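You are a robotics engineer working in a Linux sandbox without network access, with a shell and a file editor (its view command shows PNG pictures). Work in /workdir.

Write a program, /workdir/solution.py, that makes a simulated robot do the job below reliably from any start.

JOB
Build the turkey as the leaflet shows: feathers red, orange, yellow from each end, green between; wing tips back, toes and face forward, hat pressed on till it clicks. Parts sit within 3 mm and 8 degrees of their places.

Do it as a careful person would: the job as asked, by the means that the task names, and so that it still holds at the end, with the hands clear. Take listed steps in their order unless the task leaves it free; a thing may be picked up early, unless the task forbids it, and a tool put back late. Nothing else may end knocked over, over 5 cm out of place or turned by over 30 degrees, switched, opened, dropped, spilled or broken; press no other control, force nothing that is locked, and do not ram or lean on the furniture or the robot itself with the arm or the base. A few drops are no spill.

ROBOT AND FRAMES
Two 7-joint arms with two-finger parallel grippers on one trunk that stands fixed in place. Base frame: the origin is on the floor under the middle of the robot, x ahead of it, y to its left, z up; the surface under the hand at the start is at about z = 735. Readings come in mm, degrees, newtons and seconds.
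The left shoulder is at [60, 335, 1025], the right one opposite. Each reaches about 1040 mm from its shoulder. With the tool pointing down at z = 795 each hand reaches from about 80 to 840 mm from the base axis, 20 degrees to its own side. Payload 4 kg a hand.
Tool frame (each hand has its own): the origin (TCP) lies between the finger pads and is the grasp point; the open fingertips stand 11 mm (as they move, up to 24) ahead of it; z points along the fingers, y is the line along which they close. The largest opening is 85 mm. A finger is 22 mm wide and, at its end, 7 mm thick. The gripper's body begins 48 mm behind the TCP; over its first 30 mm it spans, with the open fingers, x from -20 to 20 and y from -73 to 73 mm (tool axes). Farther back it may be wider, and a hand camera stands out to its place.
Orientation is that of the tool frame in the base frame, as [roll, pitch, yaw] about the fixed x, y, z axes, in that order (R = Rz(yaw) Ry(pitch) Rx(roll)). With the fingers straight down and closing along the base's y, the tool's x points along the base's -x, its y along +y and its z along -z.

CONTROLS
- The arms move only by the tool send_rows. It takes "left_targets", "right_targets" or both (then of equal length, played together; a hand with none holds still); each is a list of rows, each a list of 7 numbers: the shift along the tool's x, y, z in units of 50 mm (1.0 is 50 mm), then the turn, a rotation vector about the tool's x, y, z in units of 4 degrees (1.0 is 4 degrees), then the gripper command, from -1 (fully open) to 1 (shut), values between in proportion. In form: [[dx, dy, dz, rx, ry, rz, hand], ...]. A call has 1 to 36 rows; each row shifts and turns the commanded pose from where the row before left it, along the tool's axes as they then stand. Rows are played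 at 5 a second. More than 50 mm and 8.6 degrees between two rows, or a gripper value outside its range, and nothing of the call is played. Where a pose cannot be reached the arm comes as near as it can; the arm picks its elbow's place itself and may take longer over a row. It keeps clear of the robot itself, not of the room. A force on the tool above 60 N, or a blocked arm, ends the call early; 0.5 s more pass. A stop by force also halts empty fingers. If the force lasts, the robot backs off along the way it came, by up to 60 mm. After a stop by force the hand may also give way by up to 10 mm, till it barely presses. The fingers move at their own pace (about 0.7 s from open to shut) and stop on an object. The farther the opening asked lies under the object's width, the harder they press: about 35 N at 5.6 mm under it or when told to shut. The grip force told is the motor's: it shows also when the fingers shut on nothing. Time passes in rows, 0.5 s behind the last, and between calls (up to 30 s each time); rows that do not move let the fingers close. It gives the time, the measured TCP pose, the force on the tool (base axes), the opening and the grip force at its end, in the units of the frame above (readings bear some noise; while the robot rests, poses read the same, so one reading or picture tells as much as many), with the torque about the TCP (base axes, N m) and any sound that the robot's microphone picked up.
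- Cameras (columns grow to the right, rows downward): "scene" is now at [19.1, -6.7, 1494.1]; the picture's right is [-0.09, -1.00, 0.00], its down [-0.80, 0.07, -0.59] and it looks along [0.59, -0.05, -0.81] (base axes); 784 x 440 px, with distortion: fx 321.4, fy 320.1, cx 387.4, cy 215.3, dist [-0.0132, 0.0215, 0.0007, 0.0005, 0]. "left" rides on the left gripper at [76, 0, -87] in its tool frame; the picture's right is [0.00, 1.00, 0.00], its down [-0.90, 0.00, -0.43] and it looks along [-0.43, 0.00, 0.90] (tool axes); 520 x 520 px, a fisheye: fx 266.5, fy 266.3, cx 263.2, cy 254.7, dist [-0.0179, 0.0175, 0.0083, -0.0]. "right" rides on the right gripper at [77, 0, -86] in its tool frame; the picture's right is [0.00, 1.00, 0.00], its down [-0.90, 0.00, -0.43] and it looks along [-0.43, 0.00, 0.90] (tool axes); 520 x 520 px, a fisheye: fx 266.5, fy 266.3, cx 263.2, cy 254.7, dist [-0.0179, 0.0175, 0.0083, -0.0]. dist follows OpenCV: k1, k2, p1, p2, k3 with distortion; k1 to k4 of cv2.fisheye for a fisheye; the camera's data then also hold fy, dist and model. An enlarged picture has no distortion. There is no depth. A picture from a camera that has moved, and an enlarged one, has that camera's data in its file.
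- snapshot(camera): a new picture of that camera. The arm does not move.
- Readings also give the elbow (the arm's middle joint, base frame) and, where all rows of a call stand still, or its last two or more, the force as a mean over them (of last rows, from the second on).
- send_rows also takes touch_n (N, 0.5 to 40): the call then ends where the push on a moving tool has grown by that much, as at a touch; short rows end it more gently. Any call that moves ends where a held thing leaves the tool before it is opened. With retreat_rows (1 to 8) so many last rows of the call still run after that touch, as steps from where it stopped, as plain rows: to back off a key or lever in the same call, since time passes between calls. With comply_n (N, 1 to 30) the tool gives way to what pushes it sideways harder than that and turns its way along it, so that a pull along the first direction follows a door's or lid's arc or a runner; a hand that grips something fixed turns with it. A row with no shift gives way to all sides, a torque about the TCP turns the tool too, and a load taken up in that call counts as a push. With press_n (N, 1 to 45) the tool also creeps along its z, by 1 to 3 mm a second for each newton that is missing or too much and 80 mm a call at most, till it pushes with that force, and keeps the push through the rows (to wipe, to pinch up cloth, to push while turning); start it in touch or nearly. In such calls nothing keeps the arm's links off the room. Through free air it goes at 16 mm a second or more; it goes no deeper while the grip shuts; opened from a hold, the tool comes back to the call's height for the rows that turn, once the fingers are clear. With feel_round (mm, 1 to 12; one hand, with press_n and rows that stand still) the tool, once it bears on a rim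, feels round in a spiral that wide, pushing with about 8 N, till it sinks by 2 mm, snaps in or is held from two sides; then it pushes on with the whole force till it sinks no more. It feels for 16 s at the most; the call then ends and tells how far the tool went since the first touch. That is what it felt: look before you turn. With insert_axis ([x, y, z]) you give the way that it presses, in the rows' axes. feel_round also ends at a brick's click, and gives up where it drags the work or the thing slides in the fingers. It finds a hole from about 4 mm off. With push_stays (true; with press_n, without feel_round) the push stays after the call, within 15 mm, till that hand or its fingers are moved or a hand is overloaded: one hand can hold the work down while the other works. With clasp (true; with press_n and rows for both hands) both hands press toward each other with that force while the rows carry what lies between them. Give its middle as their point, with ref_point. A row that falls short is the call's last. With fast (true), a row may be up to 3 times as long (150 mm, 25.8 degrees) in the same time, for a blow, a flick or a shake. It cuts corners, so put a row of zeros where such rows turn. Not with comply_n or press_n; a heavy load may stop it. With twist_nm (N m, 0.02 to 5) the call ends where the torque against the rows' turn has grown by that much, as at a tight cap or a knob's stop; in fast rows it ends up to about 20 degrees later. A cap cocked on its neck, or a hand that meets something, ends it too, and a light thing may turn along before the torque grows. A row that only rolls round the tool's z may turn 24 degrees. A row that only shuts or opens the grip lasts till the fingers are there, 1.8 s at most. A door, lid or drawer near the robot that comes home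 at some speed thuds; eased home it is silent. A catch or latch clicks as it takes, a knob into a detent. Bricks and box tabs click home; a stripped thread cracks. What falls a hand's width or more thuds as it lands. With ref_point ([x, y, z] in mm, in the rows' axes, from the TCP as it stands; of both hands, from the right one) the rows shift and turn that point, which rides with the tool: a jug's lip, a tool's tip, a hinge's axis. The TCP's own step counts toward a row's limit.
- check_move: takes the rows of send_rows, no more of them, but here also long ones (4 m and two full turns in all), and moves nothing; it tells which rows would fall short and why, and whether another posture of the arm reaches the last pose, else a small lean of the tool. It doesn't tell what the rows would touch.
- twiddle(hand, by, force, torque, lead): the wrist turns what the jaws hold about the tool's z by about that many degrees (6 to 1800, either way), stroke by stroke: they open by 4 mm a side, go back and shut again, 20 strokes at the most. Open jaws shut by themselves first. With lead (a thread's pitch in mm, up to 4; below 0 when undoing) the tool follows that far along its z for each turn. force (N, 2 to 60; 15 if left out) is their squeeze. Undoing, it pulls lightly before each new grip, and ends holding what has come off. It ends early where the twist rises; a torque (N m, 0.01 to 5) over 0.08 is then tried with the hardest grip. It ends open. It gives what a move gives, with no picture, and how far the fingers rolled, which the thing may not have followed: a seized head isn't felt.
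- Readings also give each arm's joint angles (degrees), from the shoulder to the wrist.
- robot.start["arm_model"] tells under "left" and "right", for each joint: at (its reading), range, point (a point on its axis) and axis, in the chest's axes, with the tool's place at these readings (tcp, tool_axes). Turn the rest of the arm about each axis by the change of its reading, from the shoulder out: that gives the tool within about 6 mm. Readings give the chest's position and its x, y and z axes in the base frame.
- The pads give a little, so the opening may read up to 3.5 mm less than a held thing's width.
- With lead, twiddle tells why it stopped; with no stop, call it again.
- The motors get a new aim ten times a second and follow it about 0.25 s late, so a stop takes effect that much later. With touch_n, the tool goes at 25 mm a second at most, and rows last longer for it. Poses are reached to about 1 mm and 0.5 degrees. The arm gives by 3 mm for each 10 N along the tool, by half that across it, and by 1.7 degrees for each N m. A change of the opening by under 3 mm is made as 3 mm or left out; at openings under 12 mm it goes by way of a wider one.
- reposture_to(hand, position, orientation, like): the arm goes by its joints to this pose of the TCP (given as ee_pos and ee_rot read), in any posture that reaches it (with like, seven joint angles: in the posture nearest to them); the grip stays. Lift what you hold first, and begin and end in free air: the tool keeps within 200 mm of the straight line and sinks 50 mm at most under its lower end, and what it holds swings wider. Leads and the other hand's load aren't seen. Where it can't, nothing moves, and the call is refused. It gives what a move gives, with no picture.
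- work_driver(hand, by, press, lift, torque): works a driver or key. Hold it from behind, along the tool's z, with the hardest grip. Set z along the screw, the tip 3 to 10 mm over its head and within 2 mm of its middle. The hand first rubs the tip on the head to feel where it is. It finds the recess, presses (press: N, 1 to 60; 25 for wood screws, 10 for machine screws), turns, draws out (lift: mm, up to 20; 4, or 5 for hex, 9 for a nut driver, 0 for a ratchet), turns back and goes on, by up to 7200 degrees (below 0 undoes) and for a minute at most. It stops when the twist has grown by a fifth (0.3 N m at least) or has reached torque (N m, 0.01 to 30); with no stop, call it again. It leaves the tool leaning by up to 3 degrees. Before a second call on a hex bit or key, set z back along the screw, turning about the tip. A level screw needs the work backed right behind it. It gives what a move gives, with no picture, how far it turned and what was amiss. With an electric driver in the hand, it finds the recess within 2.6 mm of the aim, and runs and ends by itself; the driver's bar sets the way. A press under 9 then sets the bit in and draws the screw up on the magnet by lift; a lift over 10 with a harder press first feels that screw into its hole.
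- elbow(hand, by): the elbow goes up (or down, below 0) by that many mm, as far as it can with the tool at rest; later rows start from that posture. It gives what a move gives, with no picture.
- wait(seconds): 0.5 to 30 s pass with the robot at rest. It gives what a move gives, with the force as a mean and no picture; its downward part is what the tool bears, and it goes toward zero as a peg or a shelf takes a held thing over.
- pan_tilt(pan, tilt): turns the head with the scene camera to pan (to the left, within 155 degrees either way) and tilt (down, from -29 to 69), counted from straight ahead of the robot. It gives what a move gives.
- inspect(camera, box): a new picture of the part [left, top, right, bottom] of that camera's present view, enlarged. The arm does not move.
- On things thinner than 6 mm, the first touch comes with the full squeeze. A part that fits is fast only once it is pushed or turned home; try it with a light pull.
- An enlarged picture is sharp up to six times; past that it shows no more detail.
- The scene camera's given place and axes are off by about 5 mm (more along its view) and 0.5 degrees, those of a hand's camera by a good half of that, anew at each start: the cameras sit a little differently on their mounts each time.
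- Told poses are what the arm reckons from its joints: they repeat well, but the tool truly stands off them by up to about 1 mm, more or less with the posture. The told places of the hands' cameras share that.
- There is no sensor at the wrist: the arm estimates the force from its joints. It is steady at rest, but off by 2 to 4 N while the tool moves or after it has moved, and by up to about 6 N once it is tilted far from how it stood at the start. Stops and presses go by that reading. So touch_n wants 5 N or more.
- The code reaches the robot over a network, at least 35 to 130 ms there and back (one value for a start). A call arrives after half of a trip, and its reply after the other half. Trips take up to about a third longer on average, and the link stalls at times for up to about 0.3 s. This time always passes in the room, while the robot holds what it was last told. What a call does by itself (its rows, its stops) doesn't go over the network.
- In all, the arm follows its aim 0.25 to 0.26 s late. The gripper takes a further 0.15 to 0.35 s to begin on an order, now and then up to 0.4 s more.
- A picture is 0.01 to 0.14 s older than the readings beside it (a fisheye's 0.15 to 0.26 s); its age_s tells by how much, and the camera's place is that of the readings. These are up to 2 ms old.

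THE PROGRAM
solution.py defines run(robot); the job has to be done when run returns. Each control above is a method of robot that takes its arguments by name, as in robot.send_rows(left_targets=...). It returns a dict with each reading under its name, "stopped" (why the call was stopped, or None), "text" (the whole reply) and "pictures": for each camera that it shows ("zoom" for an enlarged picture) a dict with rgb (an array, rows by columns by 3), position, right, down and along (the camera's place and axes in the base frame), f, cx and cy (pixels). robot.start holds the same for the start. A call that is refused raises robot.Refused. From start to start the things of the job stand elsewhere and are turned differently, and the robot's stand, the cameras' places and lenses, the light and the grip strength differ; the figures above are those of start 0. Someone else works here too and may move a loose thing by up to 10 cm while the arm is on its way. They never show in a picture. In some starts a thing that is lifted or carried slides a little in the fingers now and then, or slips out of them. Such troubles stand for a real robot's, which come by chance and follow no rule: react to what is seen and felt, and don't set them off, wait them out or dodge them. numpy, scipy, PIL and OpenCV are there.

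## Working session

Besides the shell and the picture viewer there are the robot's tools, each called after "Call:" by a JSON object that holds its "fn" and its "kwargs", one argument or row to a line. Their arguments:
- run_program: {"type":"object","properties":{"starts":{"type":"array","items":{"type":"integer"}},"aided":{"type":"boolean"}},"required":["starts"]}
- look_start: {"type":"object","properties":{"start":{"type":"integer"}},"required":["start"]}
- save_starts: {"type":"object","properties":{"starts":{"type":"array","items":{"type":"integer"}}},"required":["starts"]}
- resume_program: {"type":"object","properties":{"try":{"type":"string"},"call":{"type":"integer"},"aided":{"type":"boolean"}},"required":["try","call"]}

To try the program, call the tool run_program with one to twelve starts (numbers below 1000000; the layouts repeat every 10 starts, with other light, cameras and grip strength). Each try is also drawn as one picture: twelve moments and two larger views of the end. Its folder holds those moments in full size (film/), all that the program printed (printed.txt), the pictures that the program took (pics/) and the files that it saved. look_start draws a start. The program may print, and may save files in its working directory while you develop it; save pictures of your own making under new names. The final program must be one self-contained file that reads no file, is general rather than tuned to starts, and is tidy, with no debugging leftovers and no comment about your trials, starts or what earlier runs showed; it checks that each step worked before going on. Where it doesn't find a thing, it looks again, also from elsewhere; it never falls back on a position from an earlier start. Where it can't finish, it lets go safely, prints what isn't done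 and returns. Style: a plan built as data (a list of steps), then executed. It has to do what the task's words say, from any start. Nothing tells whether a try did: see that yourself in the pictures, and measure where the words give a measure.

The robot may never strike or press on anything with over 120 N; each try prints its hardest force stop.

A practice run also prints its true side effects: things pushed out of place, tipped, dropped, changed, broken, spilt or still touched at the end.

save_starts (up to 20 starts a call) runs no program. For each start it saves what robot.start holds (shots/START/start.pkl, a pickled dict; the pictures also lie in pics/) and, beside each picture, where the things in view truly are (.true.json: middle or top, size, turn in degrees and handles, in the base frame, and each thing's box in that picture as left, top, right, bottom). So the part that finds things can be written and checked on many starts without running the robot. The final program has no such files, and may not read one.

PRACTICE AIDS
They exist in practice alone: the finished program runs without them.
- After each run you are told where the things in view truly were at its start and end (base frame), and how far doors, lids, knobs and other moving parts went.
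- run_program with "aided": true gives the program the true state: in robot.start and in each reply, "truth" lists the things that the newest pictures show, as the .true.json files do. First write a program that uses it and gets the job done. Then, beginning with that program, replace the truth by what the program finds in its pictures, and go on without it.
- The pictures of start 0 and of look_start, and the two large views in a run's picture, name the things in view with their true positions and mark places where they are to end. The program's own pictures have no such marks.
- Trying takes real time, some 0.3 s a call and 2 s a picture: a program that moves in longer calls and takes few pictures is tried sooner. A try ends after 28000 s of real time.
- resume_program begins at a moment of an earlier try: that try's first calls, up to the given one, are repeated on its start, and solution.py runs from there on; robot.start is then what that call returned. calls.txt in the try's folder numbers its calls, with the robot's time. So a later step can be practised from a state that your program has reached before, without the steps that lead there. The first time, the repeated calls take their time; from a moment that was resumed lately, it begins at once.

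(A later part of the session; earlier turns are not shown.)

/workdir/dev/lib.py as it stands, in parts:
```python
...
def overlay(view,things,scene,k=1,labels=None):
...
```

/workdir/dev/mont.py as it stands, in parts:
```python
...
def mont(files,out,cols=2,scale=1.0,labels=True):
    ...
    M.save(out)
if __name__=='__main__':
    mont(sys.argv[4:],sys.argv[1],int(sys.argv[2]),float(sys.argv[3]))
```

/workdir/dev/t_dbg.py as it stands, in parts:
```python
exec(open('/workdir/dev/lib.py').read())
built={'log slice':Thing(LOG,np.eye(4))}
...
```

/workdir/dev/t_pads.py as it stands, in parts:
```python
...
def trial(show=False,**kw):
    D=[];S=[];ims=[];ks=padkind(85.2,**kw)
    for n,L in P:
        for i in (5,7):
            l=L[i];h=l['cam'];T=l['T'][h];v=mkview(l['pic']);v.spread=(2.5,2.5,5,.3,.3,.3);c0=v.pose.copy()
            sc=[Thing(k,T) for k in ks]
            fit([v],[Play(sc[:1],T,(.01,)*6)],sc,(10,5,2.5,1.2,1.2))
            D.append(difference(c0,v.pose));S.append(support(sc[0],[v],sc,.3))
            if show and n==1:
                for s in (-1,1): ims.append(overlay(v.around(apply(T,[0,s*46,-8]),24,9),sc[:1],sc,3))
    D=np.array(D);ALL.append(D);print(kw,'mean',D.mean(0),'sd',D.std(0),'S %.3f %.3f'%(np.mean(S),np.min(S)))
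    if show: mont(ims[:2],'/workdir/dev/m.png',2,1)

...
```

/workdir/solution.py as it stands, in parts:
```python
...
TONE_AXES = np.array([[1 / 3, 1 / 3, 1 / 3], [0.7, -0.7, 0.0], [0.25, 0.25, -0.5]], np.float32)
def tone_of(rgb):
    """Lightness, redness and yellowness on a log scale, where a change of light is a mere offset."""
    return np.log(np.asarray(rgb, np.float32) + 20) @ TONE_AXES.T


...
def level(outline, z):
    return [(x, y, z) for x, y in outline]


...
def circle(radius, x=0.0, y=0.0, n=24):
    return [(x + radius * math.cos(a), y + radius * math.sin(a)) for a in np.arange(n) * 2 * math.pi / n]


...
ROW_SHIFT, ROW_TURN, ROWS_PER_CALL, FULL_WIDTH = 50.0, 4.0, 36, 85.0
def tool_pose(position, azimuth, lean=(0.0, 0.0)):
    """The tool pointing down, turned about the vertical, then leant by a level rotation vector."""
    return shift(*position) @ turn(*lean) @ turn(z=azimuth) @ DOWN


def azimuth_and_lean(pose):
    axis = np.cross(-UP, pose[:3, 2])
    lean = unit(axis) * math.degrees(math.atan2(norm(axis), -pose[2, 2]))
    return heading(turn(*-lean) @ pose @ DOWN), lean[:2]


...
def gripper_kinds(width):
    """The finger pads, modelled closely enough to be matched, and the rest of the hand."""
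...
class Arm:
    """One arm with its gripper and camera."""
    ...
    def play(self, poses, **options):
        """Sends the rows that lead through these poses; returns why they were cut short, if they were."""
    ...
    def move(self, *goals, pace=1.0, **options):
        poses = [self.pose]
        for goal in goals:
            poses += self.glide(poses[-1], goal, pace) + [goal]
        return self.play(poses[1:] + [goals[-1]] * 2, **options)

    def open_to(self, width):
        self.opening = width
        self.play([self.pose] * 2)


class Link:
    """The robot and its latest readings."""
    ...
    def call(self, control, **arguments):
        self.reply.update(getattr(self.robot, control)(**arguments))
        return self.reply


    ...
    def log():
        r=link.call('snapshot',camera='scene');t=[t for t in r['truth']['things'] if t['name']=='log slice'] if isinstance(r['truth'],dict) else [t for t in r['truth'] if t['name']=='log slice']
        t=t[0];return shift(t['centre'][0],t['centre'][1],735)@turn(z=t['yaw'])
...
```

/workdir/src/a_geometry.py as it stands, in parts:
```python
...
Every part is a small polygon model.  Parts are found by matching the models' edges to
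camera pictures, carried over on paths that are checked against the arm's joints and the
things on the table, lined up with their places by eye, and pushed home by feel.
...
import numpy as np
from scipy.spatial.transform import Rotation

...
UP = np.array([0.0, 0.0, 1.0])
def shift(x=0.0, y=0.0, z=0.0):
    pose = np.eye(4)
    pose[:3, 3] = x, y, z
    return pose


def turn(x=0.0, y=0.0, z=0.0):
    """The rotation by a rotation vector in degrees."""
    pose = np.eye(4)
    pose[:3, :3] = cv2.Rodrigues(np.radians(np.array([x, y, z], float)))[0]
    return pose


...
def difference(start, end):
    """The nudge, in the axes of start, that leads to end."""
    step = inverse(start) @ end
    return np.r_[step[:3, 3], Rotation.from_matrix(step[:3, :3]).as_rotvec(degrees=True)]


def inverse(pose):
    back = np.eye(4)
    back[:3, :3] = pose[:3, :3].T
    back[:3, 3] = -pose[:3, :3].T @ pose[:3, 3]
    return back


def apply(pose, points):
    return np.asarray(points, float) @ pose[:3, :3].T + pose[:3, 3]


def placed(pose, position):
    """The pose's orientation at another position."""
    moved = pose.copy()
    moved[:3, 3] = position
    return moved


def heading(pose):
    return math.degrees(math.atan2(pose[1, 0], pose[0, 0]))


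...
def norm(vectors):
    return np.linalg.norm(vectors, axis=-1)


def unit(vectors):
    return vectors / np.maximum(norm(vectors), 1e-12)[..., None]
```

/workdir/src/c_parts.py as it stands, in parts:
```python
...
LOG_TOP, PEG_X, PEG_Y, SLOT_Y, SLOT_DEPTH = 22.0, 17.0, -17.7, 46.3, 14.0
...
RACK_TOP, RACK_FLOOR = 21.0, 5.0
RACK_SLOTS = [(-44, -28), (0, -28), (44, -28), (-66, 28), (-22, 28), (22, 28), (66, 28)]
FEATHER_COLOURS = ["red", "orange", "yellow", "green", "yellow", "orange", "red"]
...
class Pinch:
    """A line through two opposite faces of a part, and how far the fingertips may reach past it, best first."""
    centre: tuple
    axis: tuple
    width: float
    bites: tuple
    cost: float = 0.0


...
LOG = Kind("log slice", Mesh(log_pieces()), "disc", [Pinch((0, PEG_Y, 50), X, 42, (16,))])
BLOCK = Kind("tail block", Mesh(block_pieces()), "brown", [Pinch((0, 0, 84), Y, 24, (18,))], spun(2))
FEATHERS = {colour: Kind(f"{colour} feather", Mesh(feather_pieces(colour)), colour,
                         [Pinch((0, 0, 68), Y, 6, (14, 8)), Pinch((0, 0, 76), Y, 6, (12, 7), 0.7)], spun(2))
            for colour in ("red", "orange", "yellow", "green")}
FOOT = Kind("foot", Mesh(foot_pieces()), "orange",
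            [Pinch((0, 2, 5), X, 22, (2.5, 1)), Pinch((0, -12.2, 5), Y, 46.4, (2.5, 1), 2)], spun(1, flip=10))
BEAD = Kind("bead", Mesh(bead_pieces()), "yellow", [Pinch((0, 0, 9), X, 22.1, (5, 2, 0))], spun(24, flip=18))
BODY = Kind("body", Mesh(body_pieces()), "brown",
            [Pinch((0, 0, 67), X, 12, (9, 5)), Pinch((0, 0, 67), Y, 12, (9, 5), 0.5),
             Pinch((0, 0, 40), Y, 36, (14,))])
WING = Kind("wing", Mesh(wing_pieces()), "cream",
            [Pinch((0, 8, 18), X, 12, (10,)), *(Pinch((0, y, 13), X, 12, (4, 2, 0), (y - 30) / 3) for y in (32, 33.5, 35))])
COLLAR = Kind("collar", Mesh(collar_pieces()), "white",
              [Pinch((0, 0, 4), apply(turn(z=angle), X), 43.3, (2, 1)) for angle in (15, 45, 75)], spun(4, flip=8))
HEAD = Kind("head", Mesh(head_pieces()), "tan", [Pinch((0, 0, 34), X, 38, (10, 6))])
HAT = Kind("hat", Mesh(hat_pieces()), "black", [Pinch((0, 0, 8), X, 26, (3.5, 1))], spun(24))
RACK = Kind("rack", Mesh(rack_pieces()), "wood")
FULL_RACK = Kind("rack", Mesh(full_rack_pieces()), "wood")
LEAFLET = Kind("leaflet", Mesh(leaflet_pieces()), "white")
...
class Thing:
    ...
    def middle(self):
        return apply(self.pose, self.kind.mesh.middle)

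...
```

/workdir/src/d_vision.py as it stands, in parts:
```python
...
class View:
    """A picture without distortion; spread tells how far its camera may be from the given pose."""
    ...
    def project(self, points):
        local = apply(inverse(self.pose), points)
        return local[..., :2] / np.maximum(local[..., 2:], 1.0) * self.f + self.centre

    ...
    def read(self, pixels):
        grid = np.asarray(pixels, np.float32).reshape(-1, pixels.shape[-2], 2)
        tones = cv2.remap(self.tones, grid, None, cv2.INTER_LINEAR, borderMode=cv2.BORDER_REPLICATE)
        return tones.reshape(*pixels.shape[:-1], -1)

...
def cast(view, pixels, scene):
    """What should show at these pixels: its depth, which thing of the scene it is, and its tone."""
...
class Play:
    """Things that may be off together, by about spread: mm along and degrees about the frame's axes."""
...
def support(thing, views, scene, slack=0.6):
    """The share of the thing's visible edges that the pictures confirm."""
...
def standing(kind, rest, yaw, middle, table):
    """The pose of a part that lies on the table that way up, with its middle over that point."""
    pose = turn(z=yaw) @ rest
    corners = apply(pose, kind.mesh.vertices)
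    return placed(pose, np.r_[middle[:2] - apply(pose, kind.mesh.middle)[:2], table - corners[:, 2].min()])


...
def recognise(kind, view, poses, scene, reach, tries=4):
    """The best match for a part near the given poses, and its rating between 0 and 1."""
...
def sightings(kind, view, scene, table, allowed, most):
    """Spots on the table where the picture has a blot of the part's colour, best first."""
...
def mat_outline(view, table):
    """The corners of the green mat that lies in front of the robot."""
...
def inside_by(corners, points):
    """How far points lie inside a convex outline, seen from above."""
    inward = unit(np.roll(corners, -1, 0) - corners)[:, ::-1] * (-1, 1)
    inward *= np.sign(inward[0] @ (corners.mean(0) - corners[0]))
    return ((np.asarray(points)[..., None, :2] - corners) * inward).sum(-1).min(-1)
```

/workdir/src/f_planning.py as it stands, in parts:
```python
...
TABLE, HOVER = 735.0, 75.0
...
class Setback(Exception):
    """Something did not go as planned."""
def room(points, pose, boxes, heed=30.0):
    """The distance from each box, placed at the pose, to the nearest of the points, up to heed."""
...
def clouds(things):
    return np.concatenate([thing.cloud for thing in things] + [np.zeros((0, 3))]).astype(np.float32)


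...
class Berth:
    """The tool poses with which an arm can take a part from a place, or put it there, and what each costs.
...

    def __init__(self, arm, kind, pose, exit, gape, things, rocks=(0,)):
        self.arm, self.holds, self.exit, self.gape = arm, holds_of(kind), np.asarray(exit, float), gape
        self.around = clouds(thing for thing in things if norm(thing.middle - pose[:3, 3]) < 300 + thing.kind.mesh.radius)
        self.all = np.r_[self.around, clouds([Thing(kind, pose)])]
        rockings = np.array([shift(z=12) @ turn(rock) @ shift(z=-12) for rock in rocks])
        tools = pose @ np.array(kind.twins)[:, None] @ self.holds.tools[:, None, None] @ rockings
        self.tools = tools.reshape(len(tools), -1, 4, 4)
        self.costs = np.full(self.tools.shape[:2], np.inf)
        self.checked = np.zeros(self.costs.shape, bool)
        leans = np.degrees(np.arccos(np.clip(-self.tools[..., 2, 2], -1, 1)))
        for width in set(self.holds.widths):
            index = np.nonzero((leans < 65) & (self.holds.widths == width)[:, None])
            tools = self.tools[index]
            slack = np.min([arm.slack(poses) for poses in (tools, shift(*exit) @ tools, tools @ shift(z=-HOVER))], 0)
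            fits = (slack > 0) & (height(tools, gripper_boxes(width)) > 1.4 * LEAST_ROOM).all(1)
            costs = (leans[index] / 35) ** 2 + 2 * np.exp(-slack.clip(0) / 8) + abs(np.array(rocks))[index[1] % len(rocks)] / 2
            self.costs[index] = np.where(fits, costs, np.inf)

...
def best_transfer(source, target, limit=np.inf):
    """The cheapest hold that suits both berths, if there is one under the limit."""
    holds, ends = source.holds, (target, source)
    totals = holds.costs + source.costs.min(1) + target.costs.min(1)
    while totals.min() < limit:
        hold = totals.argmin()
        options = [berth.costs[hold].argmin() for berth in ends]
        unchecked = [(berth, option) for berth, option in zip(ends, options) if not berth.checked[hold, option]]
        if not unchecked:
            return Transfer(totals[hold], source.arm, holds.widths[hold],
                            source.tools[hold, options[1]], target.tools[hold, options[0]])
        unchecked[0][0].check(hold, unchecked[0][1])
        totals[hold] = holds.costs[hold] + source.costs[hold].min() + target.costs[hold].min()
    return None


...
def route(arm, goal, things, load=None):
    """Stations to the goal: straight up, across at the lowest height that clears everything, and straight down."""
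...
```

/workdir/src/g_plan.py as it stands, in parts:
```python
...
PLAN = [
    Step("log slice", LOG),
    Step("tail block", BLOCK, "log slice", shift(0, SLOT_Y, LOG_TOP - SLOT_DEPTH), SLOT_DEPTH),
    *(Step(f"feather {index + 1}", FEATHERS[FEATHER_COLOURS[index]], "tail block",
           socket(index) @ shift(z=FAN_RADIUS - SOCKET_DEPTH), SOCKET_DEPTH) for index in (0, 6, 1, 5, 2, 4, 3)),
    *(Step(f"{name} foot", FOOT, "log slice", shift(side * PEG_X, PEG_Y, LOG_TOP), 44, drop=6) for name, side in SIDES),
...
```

```bash
cd /workdir && python - <<'E'
s=open('src/c_parts.py').read()
s=s.replace("[Pinch((0, 8, 18), X, 12, (10,)), *(Pinch((0, y, 13), X, 12, (4, 2, 0), (y - 30) / 3) for y in (32, 33.5, 35))])","[Pinch((0, 8, 18), X, 12, (10,)), Pinch((0, 33.5, 15.5), X, 12, (0,)), Pinch((0, 34.5, 16.5), X, 12, (0,), 1.5)])")
s=s.replace("(3.5, 1))]","(3, 1))]")
open('src/c_parts.py','w').write(s)
s=open('src/f_planning.py').read()
s=s.replace("def __init__(self, arm, kind, pose, exit, gape, things, rocks=(0,)):","def __init__(self, arm, kind, pose, exit, gape, things, front=(0, 0, 0), rocks=(0,)):")
s=s.replace("""            self.costs[index] = np.where(fits, costs, np.inf)""","""            costs += 4 * np.maximum(-tools[:, :3, 0] @ front, 0)
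            self.costs[index] = np.where(fits, costs, np.inf)""")
open('src/f_planning.py','w').write(s)
E
git init -q 2>/dev/null; mv src/g_plan.py src/g_leaflet.py
cat > src/h_eyes.py <<'E'
# ----------------------------------------------------------------------------- the cameras

CORNERS = np.array(list(itertools.product((-1, 1), repeat=3)))


def view_of(picture):
    pose = shift(*picture["position"])
    pose[:3, :3] = Rotation.from_matrix(np.c_[picture["right"], picture["down"], picture["along"]]).as_matrix()
    return View(tone_of(picture["rgb"]), pose, picture["f"], np.array([picture["cx"], picture["cy"]]))


class Camera:
    """The camera on an arm or on the head; fix is how far it has been found to sit off its told pose."""

    def __init__(self, link, name, arm=None):
        self.link, self.name, self.arm = link, name, arm
        self.plain = view_of(link.reply["pictures"][name])
        self.mount = inverse(self.carrier) @ self.plain.pose
        self.fix = np.eye(4)
        self.spread = (2.5, 2.5, 5, 0.3, 0.3, 0.3) if arm else (5, 5, 10, 0.5, 0.5, 0.5)

    @property
    def carrier(self):
        return self.arm.pose if self.arm else np.eye(4)

    def frame(self, points):
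        """The box of the plain picture in which these points show."""
        local = apply(inverse(self.carrier @ self.mount @ self.fix), points)
        angles = np.arctan2(norm(local[:, :2]), local[:, 2])
        pixels = unit(local[:, :2]) * (angles if self.arm else np.tan(angles))[:, None] * self.plain.f + self.plain.centre
        size = np.array(self.plain.tones.shape[1::-1])
        border = 40 if self.arm else 0
        low = np.clip(pixels.min(0), border, size - border - 60)
        return np.r_[low, np.clip(pixels.max(0), low + 60, size - border)]

    def enlarge(self, box):
        view = view_of(self.link.call("inspect", camera=self.name, box=[int(n) for n in box])["pictures"]["zoom"])
        return replace(view, pose=view.pose @ self.fix, spread=self.spread)

    def look(self, point, radius):
        """An enlarged view of a ball in the room."""
        axes = (self.carrier @ self.mount)[:3, :2].T
        return self.enlarge(self.frame(point + radius * np.r_[axes, -axes]))

    def adopt(self, view, spread):
        """Takes a fitted view's pose as the camera's true one."""
        self.fix, self.spread = inverse(self.carrier @ self.mount) @ view.pose, spread

    def panorama(self, points, f=1100.0):
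        """One sharp view of all the points, joined from four enlargements."""
        low, high = self.frame(points).reshape(2, 2)
        starts = [low + 0.46 * (high - low) * corner for corner in itertools.product((0, 1), repeat=2)]
        tiles = [self.enlarge(np.r_[start, start + 0.54 * (high - low)]) for start in starts]
        centre = f * np.max([tile.centre / tile.f for tile in tiles], 0)
        size = centre + f * np.max([(tile.tones.shape[1::-1] - tile.centre) / tile.f for tile in tiles], 0)
        sums = np.zeros((int(size[1]), int(size[0]), 4), np.float32)
        for tile in tiles:
            feathering = np.outer(*(np.minimum(np.arange(n), np.arange(n)[::-1]).clip(0, 40) for n in tile.tones.shape[:2]))
            layer = cv2.warpAffine(np.dstack([tile.tones, feathering.astype(np.float32)]),
                                   np.c_[np.eye(2) * f / tile.f, centre - tile.centre * f / tile.f], sums.shape[1::-1])
            both = (layer[..., 3] > 0) & (sums[..., 3] > 0)
            if both.any():
                layer[..., :3] += np.median(sums[both, :3] / sums[both, 3:] - layer[both, :3], 0)
            sums += np.dstack([layer[..., :3] * layer[..., 3:], layer[..., 3]])
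        tones = np.where(sums[..., 3:] > 0, sums[..., :3] / np.maximum(sums[..., 3:], 1e-6), 4).astype(np.float32)
        return View(tones, tiles[0].pose, f, centre, self.spread)

    def hand(self):
        """The gripper under this camera, as things that hide others."""
        return [Thing(kind, self.arm.pose) for kind in gripper_kinds(round(self.arm.width, 1))]

    def calibrate(self):
        """Finds how the camera sits on the hand from the look of the open finger pads."""
        pads, hand = self.hand()
        view = self.enlarge(self.frame(apply(pads.pose, pads.kind.mesh.middle + CORNERS * (20, 58, 24))))
        fit([view], [Play([pads], pads.pose, (0.01,) * 6)], [pads], (10, 5, 2.5, 1.2))
        confirmed = support(pads, [view], [pads]) > 0.5
        if confirmed:
            self.adopt(view, (0.4, 0.4, 0.6, 0.2, 0.2, 0.2))
        return confirmed


def hue_of(feather, view, scene):
    """Where a feather's colour lies on the way from red over orange and yellow to green."""
    pixels = view.project(feather.cloud)
    own = pixels[cast(view, pixels, scene)[1] == scene.index(feather)]
    _, red, yellow = np.median(view.read(own if len(own) else pixels), 0)
    return math.atan2(yellow, red)
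E
cat > src/i_bench.py <<'E'
# ----------------------------------------------------------------------------- what is where

SEEN = 0.25
KIT = [step.kind for step in PLAN]
SEARCH_ORDER = [LOG, BLOCK, BODY, HEAD, HAT, FOOT, BEAD, WING, COLLAR, *FEATHERS.values()]


def yaws_of(kind, step=12):
    """Turns about the vertical that cover all the looks of an upright part."""
    return np.arange(0, 360 / sum(twin[2, 2] > 0 for twin in kind.twins), step)


def upright_poses(kind, spot):
    return [standing(kind, np.eye(4), yaw, spot, TABLE) for yaw in yaws_of(kind)]


class Bench:
    """What is known of the table: the mat, the rack and leaflet, the loose parts and the built ones."""

    def __init__(self, plain):
        self.mat = mat_outline(plain, TABLE)
        self.fixtures, self.loose, self.built = [], [], {}
        ahead = self.mat.mean(0) + (180, 0)
        poses = [standing(LEAFLET, np.eye(4), yaw, ahead, TABLE) for yaw in range(-110, -69, 4)]
        rating, leaflet = recognise(LEAFLET, plain, poses, [], 280)
        self.fixtures.append(leaflet)

    @property
    def things(self):
        return self.fixtures + self.loose + list(self.built.values())

    def without(self, part):
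        return [thing for thing in self.things if thing is not part]

    def missing(self, kind):
        return KIT.count(kind) - sum(thing.kind is kind for thing in self.things)

    def on_mat(self, points):
        return inside_by(self.mat, points) > 8

    def candidates(self, kind, view, count):
        """The best matches for a part anywhere on the mat, as far as they can be believed."""
        found = []
        for spot in sightings(kind, view, self.things, TABLE, self.on_mat, count + 3):
            found.append(recognise(kind, view, upright_poses(kind, spot), self.things, 0.7 * kind.mesh.radius))
        chosen = []
        for rating, thing in sorted(found, key=lambda match: -match[0]):
            if rating > SEEN and all(norm(thing.middle - other.middle) > 10 for other in chosen):
                chosen.append(thing)
        return chosen[:count]

    def find_rack(self, view):
        """Adds the rack and the feathers in it, told apart by their hues."""
        for full in self.candidates(FULL_RACK, view, 1):
            self.fixtures.append(Thing(RACK, full.pose))
            feathers = [Thing(FEATHERS["orange"], full.pose @ shift(x, y, RACK_FLOOR)) for x, y in RACK_SLOTS]
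            hues = [hue_of(feather, view, feathers) for feather in feathers]
            colours = sorted(FEATHER_COLOURS, key=list(FEATHERS).index)
            self.loose += [Thing(FEATHERS[colour], feathers[index].pose) for index, colour in zip(np.argsort(hues), colours)]

    def search(self, view):
        """Adds whatever the view shows of the parts that are not yet known."""
        for kind in SEARCH_ORDER:
            if kind is BLOCK and not any(thing.kind is RACK for thing in self.fixtures):
                self.find_rack(view)
            if self.missing(kind):
                self.loose += self.candidates(kind, view, self.missing(kind))

    def seat_of(self, step):
        return self.built[step.host].pose @ step.seat

    def carried_by(self, name):
        """A built part and all that sits on it."""
        return [self.built[name]] + [thing for step in PLAN if step.host == name and step.name in self.built
                                     for thing in self.carried_by(step.name)]

    def turkey_plays(self):
        """How the log may have slid, and each built part within its seat; the parts start out square in their seats."""
        plays = []
        for step in PLAN:
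            if step.name in self.built:
                thing = self.built[step.name]
                if step.host:
                    thing.pose = self.seat_of(step)
                spread = (0.4, 0.4, 0.3, 0.5, 0.7, 1.5) if step.host else (2, 2, 0.6, 0.15, 0.15, 2)
                plays.append(Play(self.carried_by(step.name), thing.pose, spread))
        return plays

    def in_the_way(self, site):
        """The loose things that the turkey would cover or hem in at this site."""
        def crowded(thing):
            x, y, _ = apply(inverse(site), thing.cloud).T
            return min(np.hypot(x, y).min() - 120, np.hypot(np.maximum(abs(x) - 125, 0), y - SLOT_Y).min() - 70) < 0
        return [thing for thing in self.fixtures + self.loose if thing.kind is not LOG and crowded(thing)]

    def choose_site(self, shoulder):
        """Where to build: well within reach of both arms, facing that shoulder, with little in the way."""
        def site_at(x, y):
            return shift(x, y, TABLE) @ turn(z=math.degrees(math.atan2(shoulder[1] - y, shoulder[0] - x)) + 90)

        def cost(site):
            blocking = self.in_the_way(site)
            rack = clouds(thing for thing in self.things if thing.kind in (RACK, BLOCK))
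            tail = apply(site, [(x, SLOT_Y, 0) for x in (-125, 0, 125)])
            nearness = np.maximum(150 - norm(rack[:, None, :2] - tail[:, :2]).min(initial=150), 0) / 20
            return len(blocking) + nearness + (norm(site[:2, 3] - (430, -20)) / 90) ** 2

        sites = [site_at(x, y) for x in range(370, 531, 20) for y in range(-170, 111, 20)]
        return min((site for site in sites if inside_by(self.mat, site[:2, 3]) > 100), key=cost)

    def free_spot(self, part, arms, site):
        """An open spot on the mat, within easy reach of these arms and not far from the part."""
        spots = np.array(list(itertools.product(range(300, 760, 25), range(-650, 500, 25))), float)
        turkey = apply(site, [(x, y, 0) for x in range(-125, 126, 25) for y in (SLOT_Y,)] + level(circle(84), 0))
        others = np.r_[clouds(self.without(part))[::5, :2], turkey[:, :2]]
        space = np.minimum(cKDTree(others).query(spots)[0], inside_by(self.mat, spots) + 50) - part.kind.mesh.radius
        reach = np.array([norm(spots - arm.shoulder[:2]) for arm in arms])
        cost = np.maximum(90 - space, 0) / 10 + np.maximum(reach.max(0) - 600, 0) / 15 + np.maximum(400 - reach.min(0), 0) / 15
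        return spots[(cost + norm(spots - part.middle[:2]) / 300).argmin()]
E
sed -i 's/^from scipy.spatial.transform import Rotation/from scipy.spatial import ConvexHull, cKDTree\nfrom scipy.spatial.transform import Rotation/' src/a_geometry.py
cat > src/j_builder.py <<'E'
# ----------------------------------------------------------------------------- doing the work

LIFT, PICK_GAPE, RELEASE_GAPE, STANDOFF = 25.0, 14.0, 6.0, 14.0
PARK_JOINTS = {"left": [-43, 2, -1, 106, 0, 72, 113], "right": [-49, 2, -6, 106, 0, 72, 113]}


@dataclass
class Target:
    """Where a part is to go: to the seat of a step, or else to a pose on the table."""
    step: Step = None
    pose: np.ndarray = None


class Builder:
    def __init__(self, robot):
        self.link = Link(robot)
        self.arms = [Arm(self.link, side) for side in ("left", "right")]
        self.cameras = {arm: Camera(self.link, arm.side, arm) for arm in self.arms}
        self.head = self.bench = self.site = None
        self.loads = {}

    # --- getting about

    def travel(self, arm, goal):
        """Moves the arm, and what it holds, clear of everything to a pose; the other arm makes way first."""
        for other in self.arms:
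            if other is not arm and goal is not arm.park and norm(difference(other.pose, other.park)) > 20:
                self.travel(other, other.park)
        part, grip = self.loads.get(arm, (None, None))
        load = Thing(part.kind, arm.pose @ grip) if part else None
        self.go(arm, *route(arm, goal, self.bench.without(part), load))

    def go(self, arm, *goals, **options):
        stopped = arm.move(*goals, **options)
        self.follow(arm)
        if stopped:
            raise Setback(f"the {arm.side} arm was stopped: {stopped}")
        if norm(difference(arm.pose, goals[-1])) > 5:
            raise Setback(f"the {arm.side} arm fell short")

    def follow(self, arm):
        if arm in self.loads:
            part, grip = self.loads[arm]
            part.pose = arm.pose @ grip

    def stow(self, arm):
        """Swings the arm by its joints into the posture from which it works."""
        angles = Rotation.from_matrix(arm.park[:3, :3]).as_euler("xyz", degrees=True)
        self.link.call("reposture_to", hand=arm.side, position=arm.park[:3, 3].tolist(), orientation=angles.tolist(),
                       like=PARK_JOINTS[arm.side])

    # --- looking

    def prepare(self):
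        for arm in self.arms:
            self.stow(arm)
        self.link.call("pan_tilt", pan=-8, tilt=52)
        self.link.call("snapshot", camera="scene")
        self.head = Camera(self.link, "scene")
        self.bench = Bench(self.head.plain)
        self.bench.search(self.overview())
        for arm in self.arms:
            self.travel(arm, tool_pose((330, 200 * arm.outward, 950), 30 * arm.outward))
            self.cameras[arm].calibrate()
        self.site = self.bench.choose_site(self.arms[0].shoulder)

    def overview(self):
        return self.head.panorama(np.array(level(self.bench.mat, TABLE) + level(self.bench.mat, TABLE + 60)))

    def locate(self, arm, part):
        """Finds the part and its neighbours again from close by."""
        camera, bench = self.cameras[arm], self.bench
        view = camera.look(part.middle, part.kind.mesh.radius + 70)
        rack = [thing for thing in bench.things if thing.kind is RACK or thing.kind in FEATHERS.values() and thing in bench.loose]
        if part in rack:
            scene = bench.things + camera.hand()
            fit([view], [Play(rack, shift(*part.middle), (8, 8, 0.8, 0.15, 0.15, 2))], scene, (20, 8, 3))
            fit([view], [Play(rack, shift(*part.middle), (1, 1, 0.5, 0.1, 0.1, 1)), Play([part], part.pose, (0.3, 0.3, 0.2, 1, 1, 1))], scene, (3, 1.2))
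            return support(part, [view], scene) > SEEN
        rating, seen = recognise(part.kind, view, upright_poses(part.kind, part.middle), bench.without(part) + camera.hand(), 30)
        if rating < SEEN:
            return False
        part.pose = seen.pose
        for thing in bench.loose:
            if thing is not part and thing not in rack and norm(thing.middle - part.middle) < 130:
                rating, seen = recognise(thing.kind, view, [thing.pose], bench.without(thing) + camera.hand(), 25)
                if rating > SEEN:
                    thing.pose = seen.pose
        return True

    def measure(self, arm, focus, plays):
        """Fits these plays and those of the turkey to the hand's view and the head's view of a point."""
        camera = self.cameras[arm]
        views, scene = [camera.look(focus, 75), self.head.look(focus, 90)], self.bench.things + camera.hand()
        fit(views, self.bench.turkey_plays() + plays, scene, (5, 2.5, 1.2))
        return views, scene

    # --- choosing

    def goal_of(self, target):
        """The part's pose when it is let go, the direction in which it gets there, and from how far."""
        if not target.step:
            return target.pose, -UP, 0.0
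        step, seat = target.step, self.bench.seat_of(target.step)
        push = seat[:3, :3] @ step.push
        return shift(*-push * step.drop) @ seat, push, step.depth - step.drop

    def source(self, arm, part, rocks=(0,)):
        return Berth(arm, part.kind, part.pose, UP * LIFT, PICK_GAPE, self.bench.without(part), rocks=rocks)

    def berth(self, arm, part, target):
        goal, push, depth = self.goal_of(target)
        front = -self.site[:3, 1] * bool(target.step)
        return Berth(arm, part.kind, goal, -push * (depth + STANDOFF), RELEASE_GAPE, self.bench.without(part), front)

    def transfer(self, part, target, arms):
        for rocks in ((0,), (-14, -7, 7, 14)):
            found = [best_transfer(self.source(arm, part, rocks), self.berth(arm, part, target), 16) for arm in arms]
            if any(found):
                return min(filter(None, found), key=lambda transfer: transfer.cost)
        return None

    def stopover(self, part, target, limit):
        """A pose on the table where the part can be put, and then taken so that it gets to the target."""
        best = None
        for first, second in itertools.product(self.arms, repeat=2):
            source, berth = self.source(first, part, (0, -7, 7, -14, 14)), self.berth(second, part, target) if target else None
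            spot = self.bench.free_spot(part, (first, second), self.site)
            if not np.isfinite(source.costs).any():
                continue
            for yaw in yaws_of(part.kind, 30):
                stop = Target(pose=standing(part.kind, np.eye(4), yaw, spot, TABLE))
                there = best_transfer(source, self.berth(first, part, stop), limit)
                onward = there and best_transfer(self.source(second, Thing(part.kind, stop.pose)), berth, limit - there.cost)
                if onward:
                    best, limit = stop, there.cost + onward.cost - 0.2
        return best

    # --- handling

    def pick(self, part, target, transfer):
        """Takes the part in the way that suits the target; gives that transfer, or None if the part lies otherwise."""
        arm = transfer.arm
        for _ in range(3):
            arm.opening = min(transfer.width + PICK_GAPE, FULL_WIDTH)
            self.travel(arm, transfer.start @ shift(z=-HOVER))
            expected = part.middle
            if not self.locate(arm, part):
                raise Setback(f"the {part.kind.name} is not where it was seen")
            transfer = self.transfer(part, target, [arm])
            if not transfer:
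                return None
            if norm(part.middle - expected) < 20 and norm(difference(arm.pose, transfer.start)[3:]) < 20:
                break
        arm.opening = min(transfer.width + PICK_GAPE, FULL_WIDTH)
        self.travel(arm, transfer.start @ shift(z=-HOVER))
        self.go(arm, transfer.start @ shift(z=-25), transfer.start, pace=0.3, touch_n=10)
        arm.open_to(0)
        if abs(arm.width - transfer.width) > 2.5:
            raise Setback(f"the jaws did not close on the {part.kind.name}")
        self.loads[arm] = part, transfer.grip
        self.go(arm, shift(z=LIFT) @ arm.pose, pace=0.3)
        return transfer

    def tool_for(self, arm, target, short):
        """The tool's pose that has the held part so many mm short of the target."""
        part, grip = self.loads[arm]
        goal, push, _ = self.goal_of(target)
        goals = goal @ np.array(part.kind.twins)
        nearest = goals[(goals[:, :3, :3] * part.pose[:3, :3]).sum((1, 2)).argmax()]
        return shift(*-push * short) @ nearest @ inverse(grip)

    def line_up(self, arm, target):
        """Brings the held part just short of the target, by eye."""
        part, _ = self.loads[arm]
        for _ in range(4):
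            goal, push, depth = self.goal_of(target)
            entry = goal[:3, 3] - push * depth
            views, scene = self.measure(arm, (entry + part.middle) / 2,
                                        [Play([part], arm.pose @ shift(z=12), (2, 0.3, 2, 0.4, 3, 0.4))])
            if support(part, views, scene) < SEEN:
                raise Setback(f"the {part.kind.name} does not show in the hand")
            self.loads[arm] = part, inverse(arm.pose) @ part.pose
            wanted = self.tool_for(arm, target, depth + STANDOFF)
            off = difference(arm.pose, wanted)
            if norm(off[:3]) < 4 and norm(off[3:]) < 3:
                return
            self.travel(arm, wanted)
        raise Setback(f"the {part.kind.name} does not line up")

    def push_home(self, arm, target):
        """Pushes the held part to the target by feel; gives how far short of it the part stopped."""
        _, push, depth = self.goal_of(target)
        self.go(arm, self.tool_for(arm, target, depth + 4), pace=0.3)
        arm.play([self.tool_for(arm, target, short) for short in np.linspace(depth + 4, -1, int(depth / 2) + 4)[1:]], touch_n=8)
        self.follow(arm)
        return push @ (self.tool_for(arm, target, 0)[:3, 3] - arm.pose[:3, 3])

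    def press(self, arm):
        for force in (15, 30, 45):
            arm.play([arm.pose] * 8, press_n=force)
            if "click" in self.link.reply["text"]:
                return
        raise Setback("no click was heard")

    def release(self, arm):
        del self.loads[arm]
        arm.open_to(arm.width + RELEASE_GAPE)
        self.go(arm, arm.pose @ shift(z=-HOVER * 0.7), pace=0.4)

    def carry(self, part, target, transfer):
        """Takes the part to the target; False if it turned out to need another way."""
        transfer = self.pick(part, target, transfer)
        if not transfer:
            return False
        arm, (_, push, depth) = transfer.arm, self.goal_of(target)
        self.travel(arm, shift(*-push * (depth + STANDOFF)) @ transfer.end)
        for _ in range(3):
            self.line_up(arm, target)
            if self.push_home(arm, target) < 2.5:
                break
            self.go(arm, self.tool_for(arm, target, depth + STANDOFF), pace=0.3)
        else:
            raise Setback(f"the {part.kind.name} does not go in")
        if target.step and target.step.clicks:
            self.press(arm)
        self.release(arm)
        return arm

    def bring(self, part, target):
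        """Gets the part to the target, by way of a stop on the table if no one hold does."""
        for _ in range(4):
            transfer = self.transfer(part, target, self.arms)
            cost = transfer.cost if transfer else 40
            stop = self.stopover(part, target, cost - 5) if cost > 8 else None
            if stop:
                self.carry(part, stop, self.transfer(part, stop, self.arms))
            elif not transfer:
                break
            elif arm := self.carry(part, target, transfer):
                return arm
        raise Setback(f"no hold gets the {part.kind.name} to its place")

    def set_aside(self, part):
        arm = min(self.arms[::-1], key=lambda arm: norm(part.middle - arm.shoulder) > 650)
        spot = self.bench.free_spot(part, [arm], self.site)
        self.bring(part, Target(pose=shift(*(spot - part.middle[:2])) @ part.pose))

    def do(self, step):
        bench = self.bench
        parts = [thing for thing in bench.loose if thing.kind is step.kind]
        if not parts:
            raise Setback(f"no {step.kind.name} is in sight")
        part = min(parts, key=lambda thing: norm(thing.middle - self.site[:3, 3]))
        if not step.host:
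            for thing in bench.in_the_way(self.site):
                self.set_aside(thing)
        arm = self.bring(part, Target(step) if step.host else Target(pose=self.site))
        if not step.host:
            self.locate(arm, part)
            view = self.head.look(part.middle, 110)
            fit([view], [Play([part], part.pose, (0.01,) * 6)], bench.things + self.cameras[arm].hand(), (25, 10, 4, 1.5))
            self.head.adopt(view, (1, 1, 2, 0.05, 0.05, 0.2))
        else:
            part.pose = shift(z=-step.drop) @ part.pose
            views, scene = self.measure(arm, part.middle, [Play([part], shift(*part.middle), (1.5, 1.5, 1.5, 2, 2, 3))])
            distance, angle = gap(part.kind, part.pose, bench.seat_of(step))
            if support(part, views, scene) < SEEN or distance > 2.5 or angle > 7:
                raise Setback(f"the {step.name} is not in its place")
        bench.loose.remove(part)
        bench.built[step.name] = part


def run(robot):
    builder = Builder(robot)
    builder.prepare()
    for step in PLAN:
        builder.do(step)
    for arm in builder.arms:
        builder.travel(arm, arm.park)
E
python - <<'E'
s=open('/workdir/src/f_planning.py').read()
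s=s.replace("""    width: float
    start: np.ndarray""","""    width: float
    grip: np.ndarray
    start: np.ndarray""").replace("holds.widths[hold],\n                            source","holds.widths[hold], inverse(holds.tools[hold]),\n                            source")
open('/workdir/src/f_planning.py','w').write(s)
E
cat > dev/debug.py <<'E'


# ---- development only
import pickle, time, traceback
LOGF=open('log.txt','w');SHOT=[0];T0=time.time();REC=[]
np.set_printoptions(suppress=True,precision=1,linewidth=200)
def say(*a): print(*a,file=LOGF,flush=True)
def rgb_of(view): return np.clip(np.exp(view.tones@np.linalg.inv(TONE_AXES).T)-20,0,255).astype(np.uint8)
def record(tag,views,scene,marked,extra=None):
    SHOT[0]+=1
    pickle.dump(dict(tag=tag,views=[(cv2.imencode('.jpg',rgb_of(v),[1,97,cv2.IMWRITE_JPEG_SAMPLING_FACTOR,cv2.IMWRITE_JPEG_SAMPLING_FACTOR_444])[1],v.pose,v.f,v.centre,v.spread) for v in views],
        scene=[('full rack' if t.kind is FULL_RACK else t.kind.name,t.pose) for t in scene],marked=[scene.index(t) for t in marked if t in scene],extra=extra),open(f'v{SHOT[0]:03d}.pkl','wb'))
    return SHOT[0]
def wrap_method(cls,name,before=None,after=None):
    old=getattr(cls,name)
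    def new(self,*a,**k):
        c=before(self,*a,**k) if before else None
        r=old(self,*a,**k)
        if after: after(self,r,c,*a,**k)
        return r
    setattr(cls,name,new)
NC=[0];LASTV={}
def after_call(self,r,c,control,**k):
    NC[0]+=1
    snd=[l for l in r.get('text','').split('\n') if any(w in l.lower() for w in('sound','click','thud','heard'))]
    if r.get('stopped') or snd: say(f'    call {NC[0]} {control} stopped={r.get("stopped")}',snd[:2])
wrap_method(Link,'call',after=after_call)
wrap_method(Camera,'enlarge',after=lambda s,r,c,*a:LASTV.__setitem__(s.name,r))
wrap_method(Camera,'calibrate',after=lambda s,r,c:say('calib',s.name,r,np.array2string(difference(np.eye(4),s.fix),precision=2)))
def sh(p): return f'({p[0,3]:.0f},{p[1,3]:.0f},{p[2,3]:.0f} h{heading(p):.0f})'
def tl(p):
    az,ln=azimuth_and_lean(p);return f'({p[0,3]:.0f},{p[1,3]:.0f},{p[2,3]:.0f} az{az:.0f} ln{norm(ln):.0f})'
wrap_method(Bench,'search',after=lambda s,r,c,v,*a,**k:say('search v',record('search',[v],s.things,s.things),*[f'{t.kind.name[:6]}{sh(t.pose)}' for t in s.things if 'feat' not in t.kind.name],'missing',[k.name for k in SEARCH_ORDER if s.missing(k)]))
wrap_method(Bench,'choose_site',after=lambda s,r,c,*a:say('site',sh(r),[t.kind.name for t in s.in_the_way(r)]))
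wrap_method(Builder,'do',before=lambda s,st:say(f'== {st.name} call {NC[0]} t={s.link.reply["time_s"]:.0f} real={time.time()-T0:.0f}'))
def after_locate(s,r,c,arm,part):
    sc=s.bench.things+s.cameras[arm].hand();v=LASTV[arm.side]
    say(f'  locate v{record("locate",[v],sc,[part],dict(w=arm.width,prior=c))} {r} {part.kind.name} {sh(part.pose)} moved {apply(part.pose,part.kind.mesh.middle)-apply(c,part.kind.mesh.middle)} {gap(part.kind,c,part.pose)[1]:.0f}deg s={support(part,[v],sc):.2f}')
wrap_method(Builder,'locate',before=lambda s,arm,part:part.pose.copy(),after=after_locate)
def before_measure(s,arm,focus,plays): return [t.pose.copy() for t in s.bench.things]
def after_measure(s,r,c,arm,focus,plays):
    views,sc=r;part=plays[0].things[0];T=s.bench.things;p0=c[T.index(part)]
    n=record('measure',views,sc,[part]+list(s.bench.built.values()),dict(w=arm.width,prior=c,tool=arm.pose,built={k:T.index(t) for k,t in s.bench.built.items()}))
    P=arm.pose@shift(z=12);o=f'  measure v{n} part {difference(P,part.pose@inverse(p0)@P)} s={support(part,views[:1],sc):.2f}/{support(part,views[1:],sc):.2f}'
    if s.bench.built:
        L=s.bench.built['log slice'];o+=f' log {difference(c[T.index(L)],L.pose)[[0,1,2,5]]} s={support(L,views[:1],sc):.2f}/{support(L,views[1:],sc):.2f}'
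    say(o)
wrap_method(Builder,'measure',before=before_measure,after=after_measure)
def before_carry(s,part,target,t): say(f' carry {part.kind.name} {sh(part.pose)} -> {target.step.name if target.step else sh(target.pose)} {t.arm.side} c={t.cost:.1f} w={t.width} {tl(t.start)} {tl(t.end)} real={time.time()-T0:.0f}')
wrap_method(Builder,'carry',before=before_carry)
wrap_method(Builder,'push_home',after=lambda s,r,c,arm,t:say(f'  push short={r:.1f} F={arm.force} w={arm.width} off={difference(s.tool_for(arm,t,0),arm.pose)}'))
_run=run
def run(robot):
    try: _run(robot)
    except Exception as e:
        say(traceback.format_exc()[-700:]);print('EXC',repr(e)[:200])
    say(f'end real={time.time()-T0:.0f}')
E
cat > dev/mk.sh <<'E'
#!/bin/bash
cd /workdir; cat src/*.py dev/debug.py $@ > solution.py; python -c "import ast;ast.parse(open('solution.py').read())"
E
chmod +x dev/mk.sh; dev/mk.sh
cat > dev/see.py <<'E'
# python dev/see.py RUNDIR "n,n,.." [cols] [scale] [raw] -> dev/m.png
exec(open('/workdir/dev/lib.py').read())
KINDS={k.name:k for k in [LOG,BLOCK,FOOT,BEAD,BODY,WING,COLLAR,HEAD,HAT,RACK,LEAFLET,*FEATHERS.values()]};KINDS['full rack']=FULL_RACK
def load(run,n):
    d=pickle.load(open(glob.glob(f'/workdir/runs/{run}*')[0]+f'/v{n:03d}.pkl','rb'))
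    views=[View(tone_of(cv2.imdecode(j,1)),p,f,c,s) for j,p,f,c,s in d['views']]
    G=dict(zip(('pads','hand'),gripper_kinds(round((d['extra'] or {}).get('w',85),1))))
    scene=[Thing({**KINDS,**G}[k],p) for k,p in d['scene']]
    return views,scene,[scene[i] for i in d['marked']],d['extra']
if __name__=='__main__' and sys.argv[0].endswith('see.py'):
    ims=[]
    for n in eval('['+sys.argv[2]+']'):
        views,scene,marked,_=load(sys.argv[1],n)
        for v in views:
            im=overlay(v,marked if len(sys.argv)<6 else [],scene)
            if im.shape[1]==784: im=im[:,132:652]
            im=im.copy();cv2.putText(im,str(n),(4,16),0,0.6,(255,0,0),2);ims.append(im)
    mont(ims,'/workdir/dev/m.png',int(sys.argv[3]) if len(sys.argv)>3 else 3,float(sys.argv[4]) if len(sys.argv)>4 else 1)
E
python -c "
exec(open('dev/lib.py').read())"
```

```text
(no output)
```

Call:
{"fn": "run_program", "kwargs": {
  "starts": [0]
}}

```text
start 0: the program ran to its end; ended at 144 s after 70 calls; force stops 0; side effects: turkey feather0 is still touched; picture: runs/010_start0/film.png
truly, at the start (base frame, mm): log slice middle [613.0, -93.0, 768.0], turned -92.0 degrees; tail block middle [709.0, 172.0, 789.0], turned -75.0 degrees; tail feather middle [567.0, 117.0, 788.0], turned -109.0 degrees; tail feather middle [613.0, 77.0, 788.0], turned -109.0 degrees; tail feather middle [552.0, 75.0, 788.0], turned -109.0 degrees; tail feather middle [598.0, 36.0, 788.0], turned -109.0 degrees; tail feather middle [641.0, 161.0, 788.0], turned -109.0 degrees; tail feather middle [581.0, 158.0, 788.0], turned -109.0 degrees; tail feather middle [627.0, 119.0, 788.0], turned -109.0 degrees; turkey foot middle [670.0, -230.0, 740.0], turned 65.0 degrees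; leg bead middle [904.0, -368.0, 744.0], turned 94.0 degrees; turkey wing middle [526.0, -227.0, 751.0], turned 126.0 degrees; turkey foot middle [707.0, -429.0, 740.0], turned -26.0 degrees; leg bead middle [466.0, -225.0, 744.0], turned -2.0 degrees; turkey wing middle [635.0, -283.0, 751.0], turned -18.0 degrees; turkey body middle [433.0, -39.0, 774.0], turned 108.0 degrees
truly, at the end (base frame, mm): log slice middle [370.0, -130.0, 768.0], turned -146.0 degrees; tail block middle [396.0, -168.0, 799.0], turned -146.0 degrees; tail feather middle [484.0, -110.0, 844.0], turned 34.0 degrees; tail feather middle [614.0, 77.0, 788.0], turned -109.0 degrees; tail feather middle [554.0, 74.0, 788.0], turned -109.0 degrees; tail feather middle [599.0, 35.0, 788.0], turned -109.0 degrees; tail feather middle [643.0, 160.0, 788.0], turned -109.0 degrees; tail feather middle [583.0, 158.0, 788.0], turned -109.0 degrees; tail feather middle [628.0, 118.0, 788.0], turned -109.0 degrees; turkey foot middle [670.0, -230.0, 740.0], turned 65.0 degrees; leg bead middle [904.0, -368.0, 744.0], turned 94.0 degrees; turkey wing middle [526.0, -227.0, 751.0], turned 126.0 degrees; turkey foot middle [707.0, -429.0, 740.0], turned -26.0 degrees; leg bead middle [466.0, -225.0, 744.0], turned -2.0 degrees; turkey wing middle [635.0, -283.0, 751.0], turned -18.0 degrees; turkey body middle [400.0, 101.0, 774.0], turned 108.0 degrees
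EXC Setback('there is no free way for the arm')
```

```bash
cd /workdir && cat runs/010_start0/log.txt | cut -c1-260; ls runs/010_start0
```

```text
search v 1 leafle(801,-100,736 h-90) rack(600,106,736 h-109) log sl(621,-94,734 h-92) tail b(721,172,732 h105) body(441,-39,733 h108) head(410,-326,735 h-47) hat(695,-508,734 h17) foot(667,-226,735 h65) foot(721,-419,734 h-26) bead(473,-225,735 h14) bead(913,-
calib left False [0. 0. 0. 0. 0. 0.]
calib right True [ 0.44  4.06  0.09 -0.08 -0.02  0.18]
site (370,-130,735 h-146) ['body']
== log slice call 13 t=27 real=22
 carry body (441,-39,733 h108) -> (400,100,733 h108) right c=0.2 w=36 (441,-39,782 az-72 ln5) (400,101,782 az-72 ln5) real=24
  locate v2 True body (432,-39,735 h108) moved [-9.   0.5  1.7] 0deg s=0.71
  measure v3 part [ 0.1 -0.1  0.2 -0.2 -0.1 -0.1] s=0.67/0.79
  push short=2.1 F=[-1.6 -2.2  6.4] w=36.0 off=[ 0.4 -0.  -2.1  0.1 -0.2  0. ]
 carry log slice (621,-94,734 h-92) -> (370,-130,735 h-146) right c=0.4 w=42 (603,-93,790 az178 ln5) (360,-115,791 az124 ln5) real=42
  locate v4 True log slice (613,-92,735 h-92) moved [-8.7  2.   0.2] 0deg s=0.88
  measure v5 part [ 0.3 -0.1 -0.2  0.  -0.  -0.1] s=0.78/0.85
  push short=0.0 F=[-0.3 -1.2  1.4] w=42.0 off=[-0.4  0.1 -0.  -0.3 -0.  -0.1]
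  locate v6 True log slice (371,-128,735 h-146) moved [ 1.   1.3 -0.4] 0deg s=0.88
== tail block call 41 t=78 real=65
 carry tail block (721,172,732 h105) -> tail block left c=0.8 w=24 (720,173,822 az-75 ln10) (397,-166,832 az-146 ln10) real=65
  locate v7 True tail block (710,169,729 h105) moved [-9.9 -3.6 -3. ] 0deg s=0.83
  measure v8 part [ 2.6  0.1 -4.3  0.6 -0.1  0.2] s=0.69/0.66 log [ 1.5 -0.5 -0.1 -0.5] s=0.82/0.81
  measure v9 part [ 0.3  0.  -0.1 -0.   0.  -0. ] s=0.69/0.70 log [-0.4  0.2  0.1 -0. ] s=0.81/0.80
  push short=1.2 F=[-0.1  1.2  1.5] w=24.0 off=[-0.5  0.8 -1.1 -0.1 -0.  -0.1]
  measure v10 part [-0.2  0.2 -0.3  0.1  0.1  0.2] s=0.81/0.81 log [-0.1  0.3  0.1  0.1] s=0.81/0.81
== feather 1 call 60 t=117 real=94
 carry red feather (574,116,740 h-109) -> feather 1 left c=3.6 w=6 (575,122,826 az-109 ln35) (488,-108,853 az34 ln31) real=95
  locate v11 True red feather (568,115,740 h-110) moved [-5.7 -1.1 -0.1] 0deg s=0.80
  measure v12 part [ 1.1 -0.2  0.8 -0.1 -0.7  0.9] s=0.74/0.74 log [-0.7 -1.4  0.1  0.1] s=0.85/0.76
ng
    elif arm := self.carry(part, target, transfer):
                ~~~~~~~~~~^^^^^^^^^^^^^^^^^^^^^^^^
  File "solution.py", line 1551, in new
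    r=old(self,*a,**k)
  File "solution.py", line 1472, in carry
    self.line_up(arm, target)
    ~~~~~~~~~~~~^^^^^^^^^^^^^
  File "solution.py", line 1441, in line_up
    self.travel(arm, wanted)
    ~~~~~~~~~~~^^^^^^^^^^^^^
  File "solution.py", line 1284, in travel
    self.go(arm, *route(arm, goal, self.bench.without(part), load))
                  ~~~~~^^^^^^^^^^^^^^^^^^^^^^^^^^^^^^^^^^^^^^^^^^^
  File "solution.py", line 1016, in route
    raise Setback("there is no free way for the arm")
<run_path>.Setback: there is no free way for the arm

end real=117
calls.txt
film
film.png
log.txt
pics
printed.txt
solution.py
v001.pkl
v002.pkl
v003.pkl
v004.pkl
v005.pkl
v006.pkl
v007.pkl
v008.pkl
v009.pkl
v010.pkl
v011.pkl
v012.pkl
```

```bash
cd /workdir && tail -4 runs/010_start0/calls.txt | cut -c1-300; ls runs/010_start0/pics | head -20; python dev/see.py 010 "8,12,11" 3 0.9
```

```text
67 141.2 s send_rows
68 143.6 s send_rows
69 143.6 s inspect
70 143.7 s inspect
000_left.json
000_left.png
000_right.json
000_right.png
000_scene.json
000_scene.png
005_scene.json
005_scene.png
006_zoom.json
006_zoom.png
007_zoom.json
007_zoom.png
008_zoom.json
008_zoom.png
009_zoom.json
009_zoom.png
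012_zoom.json
012_zoom.png
016_zoom.json
016_zoom.png
```

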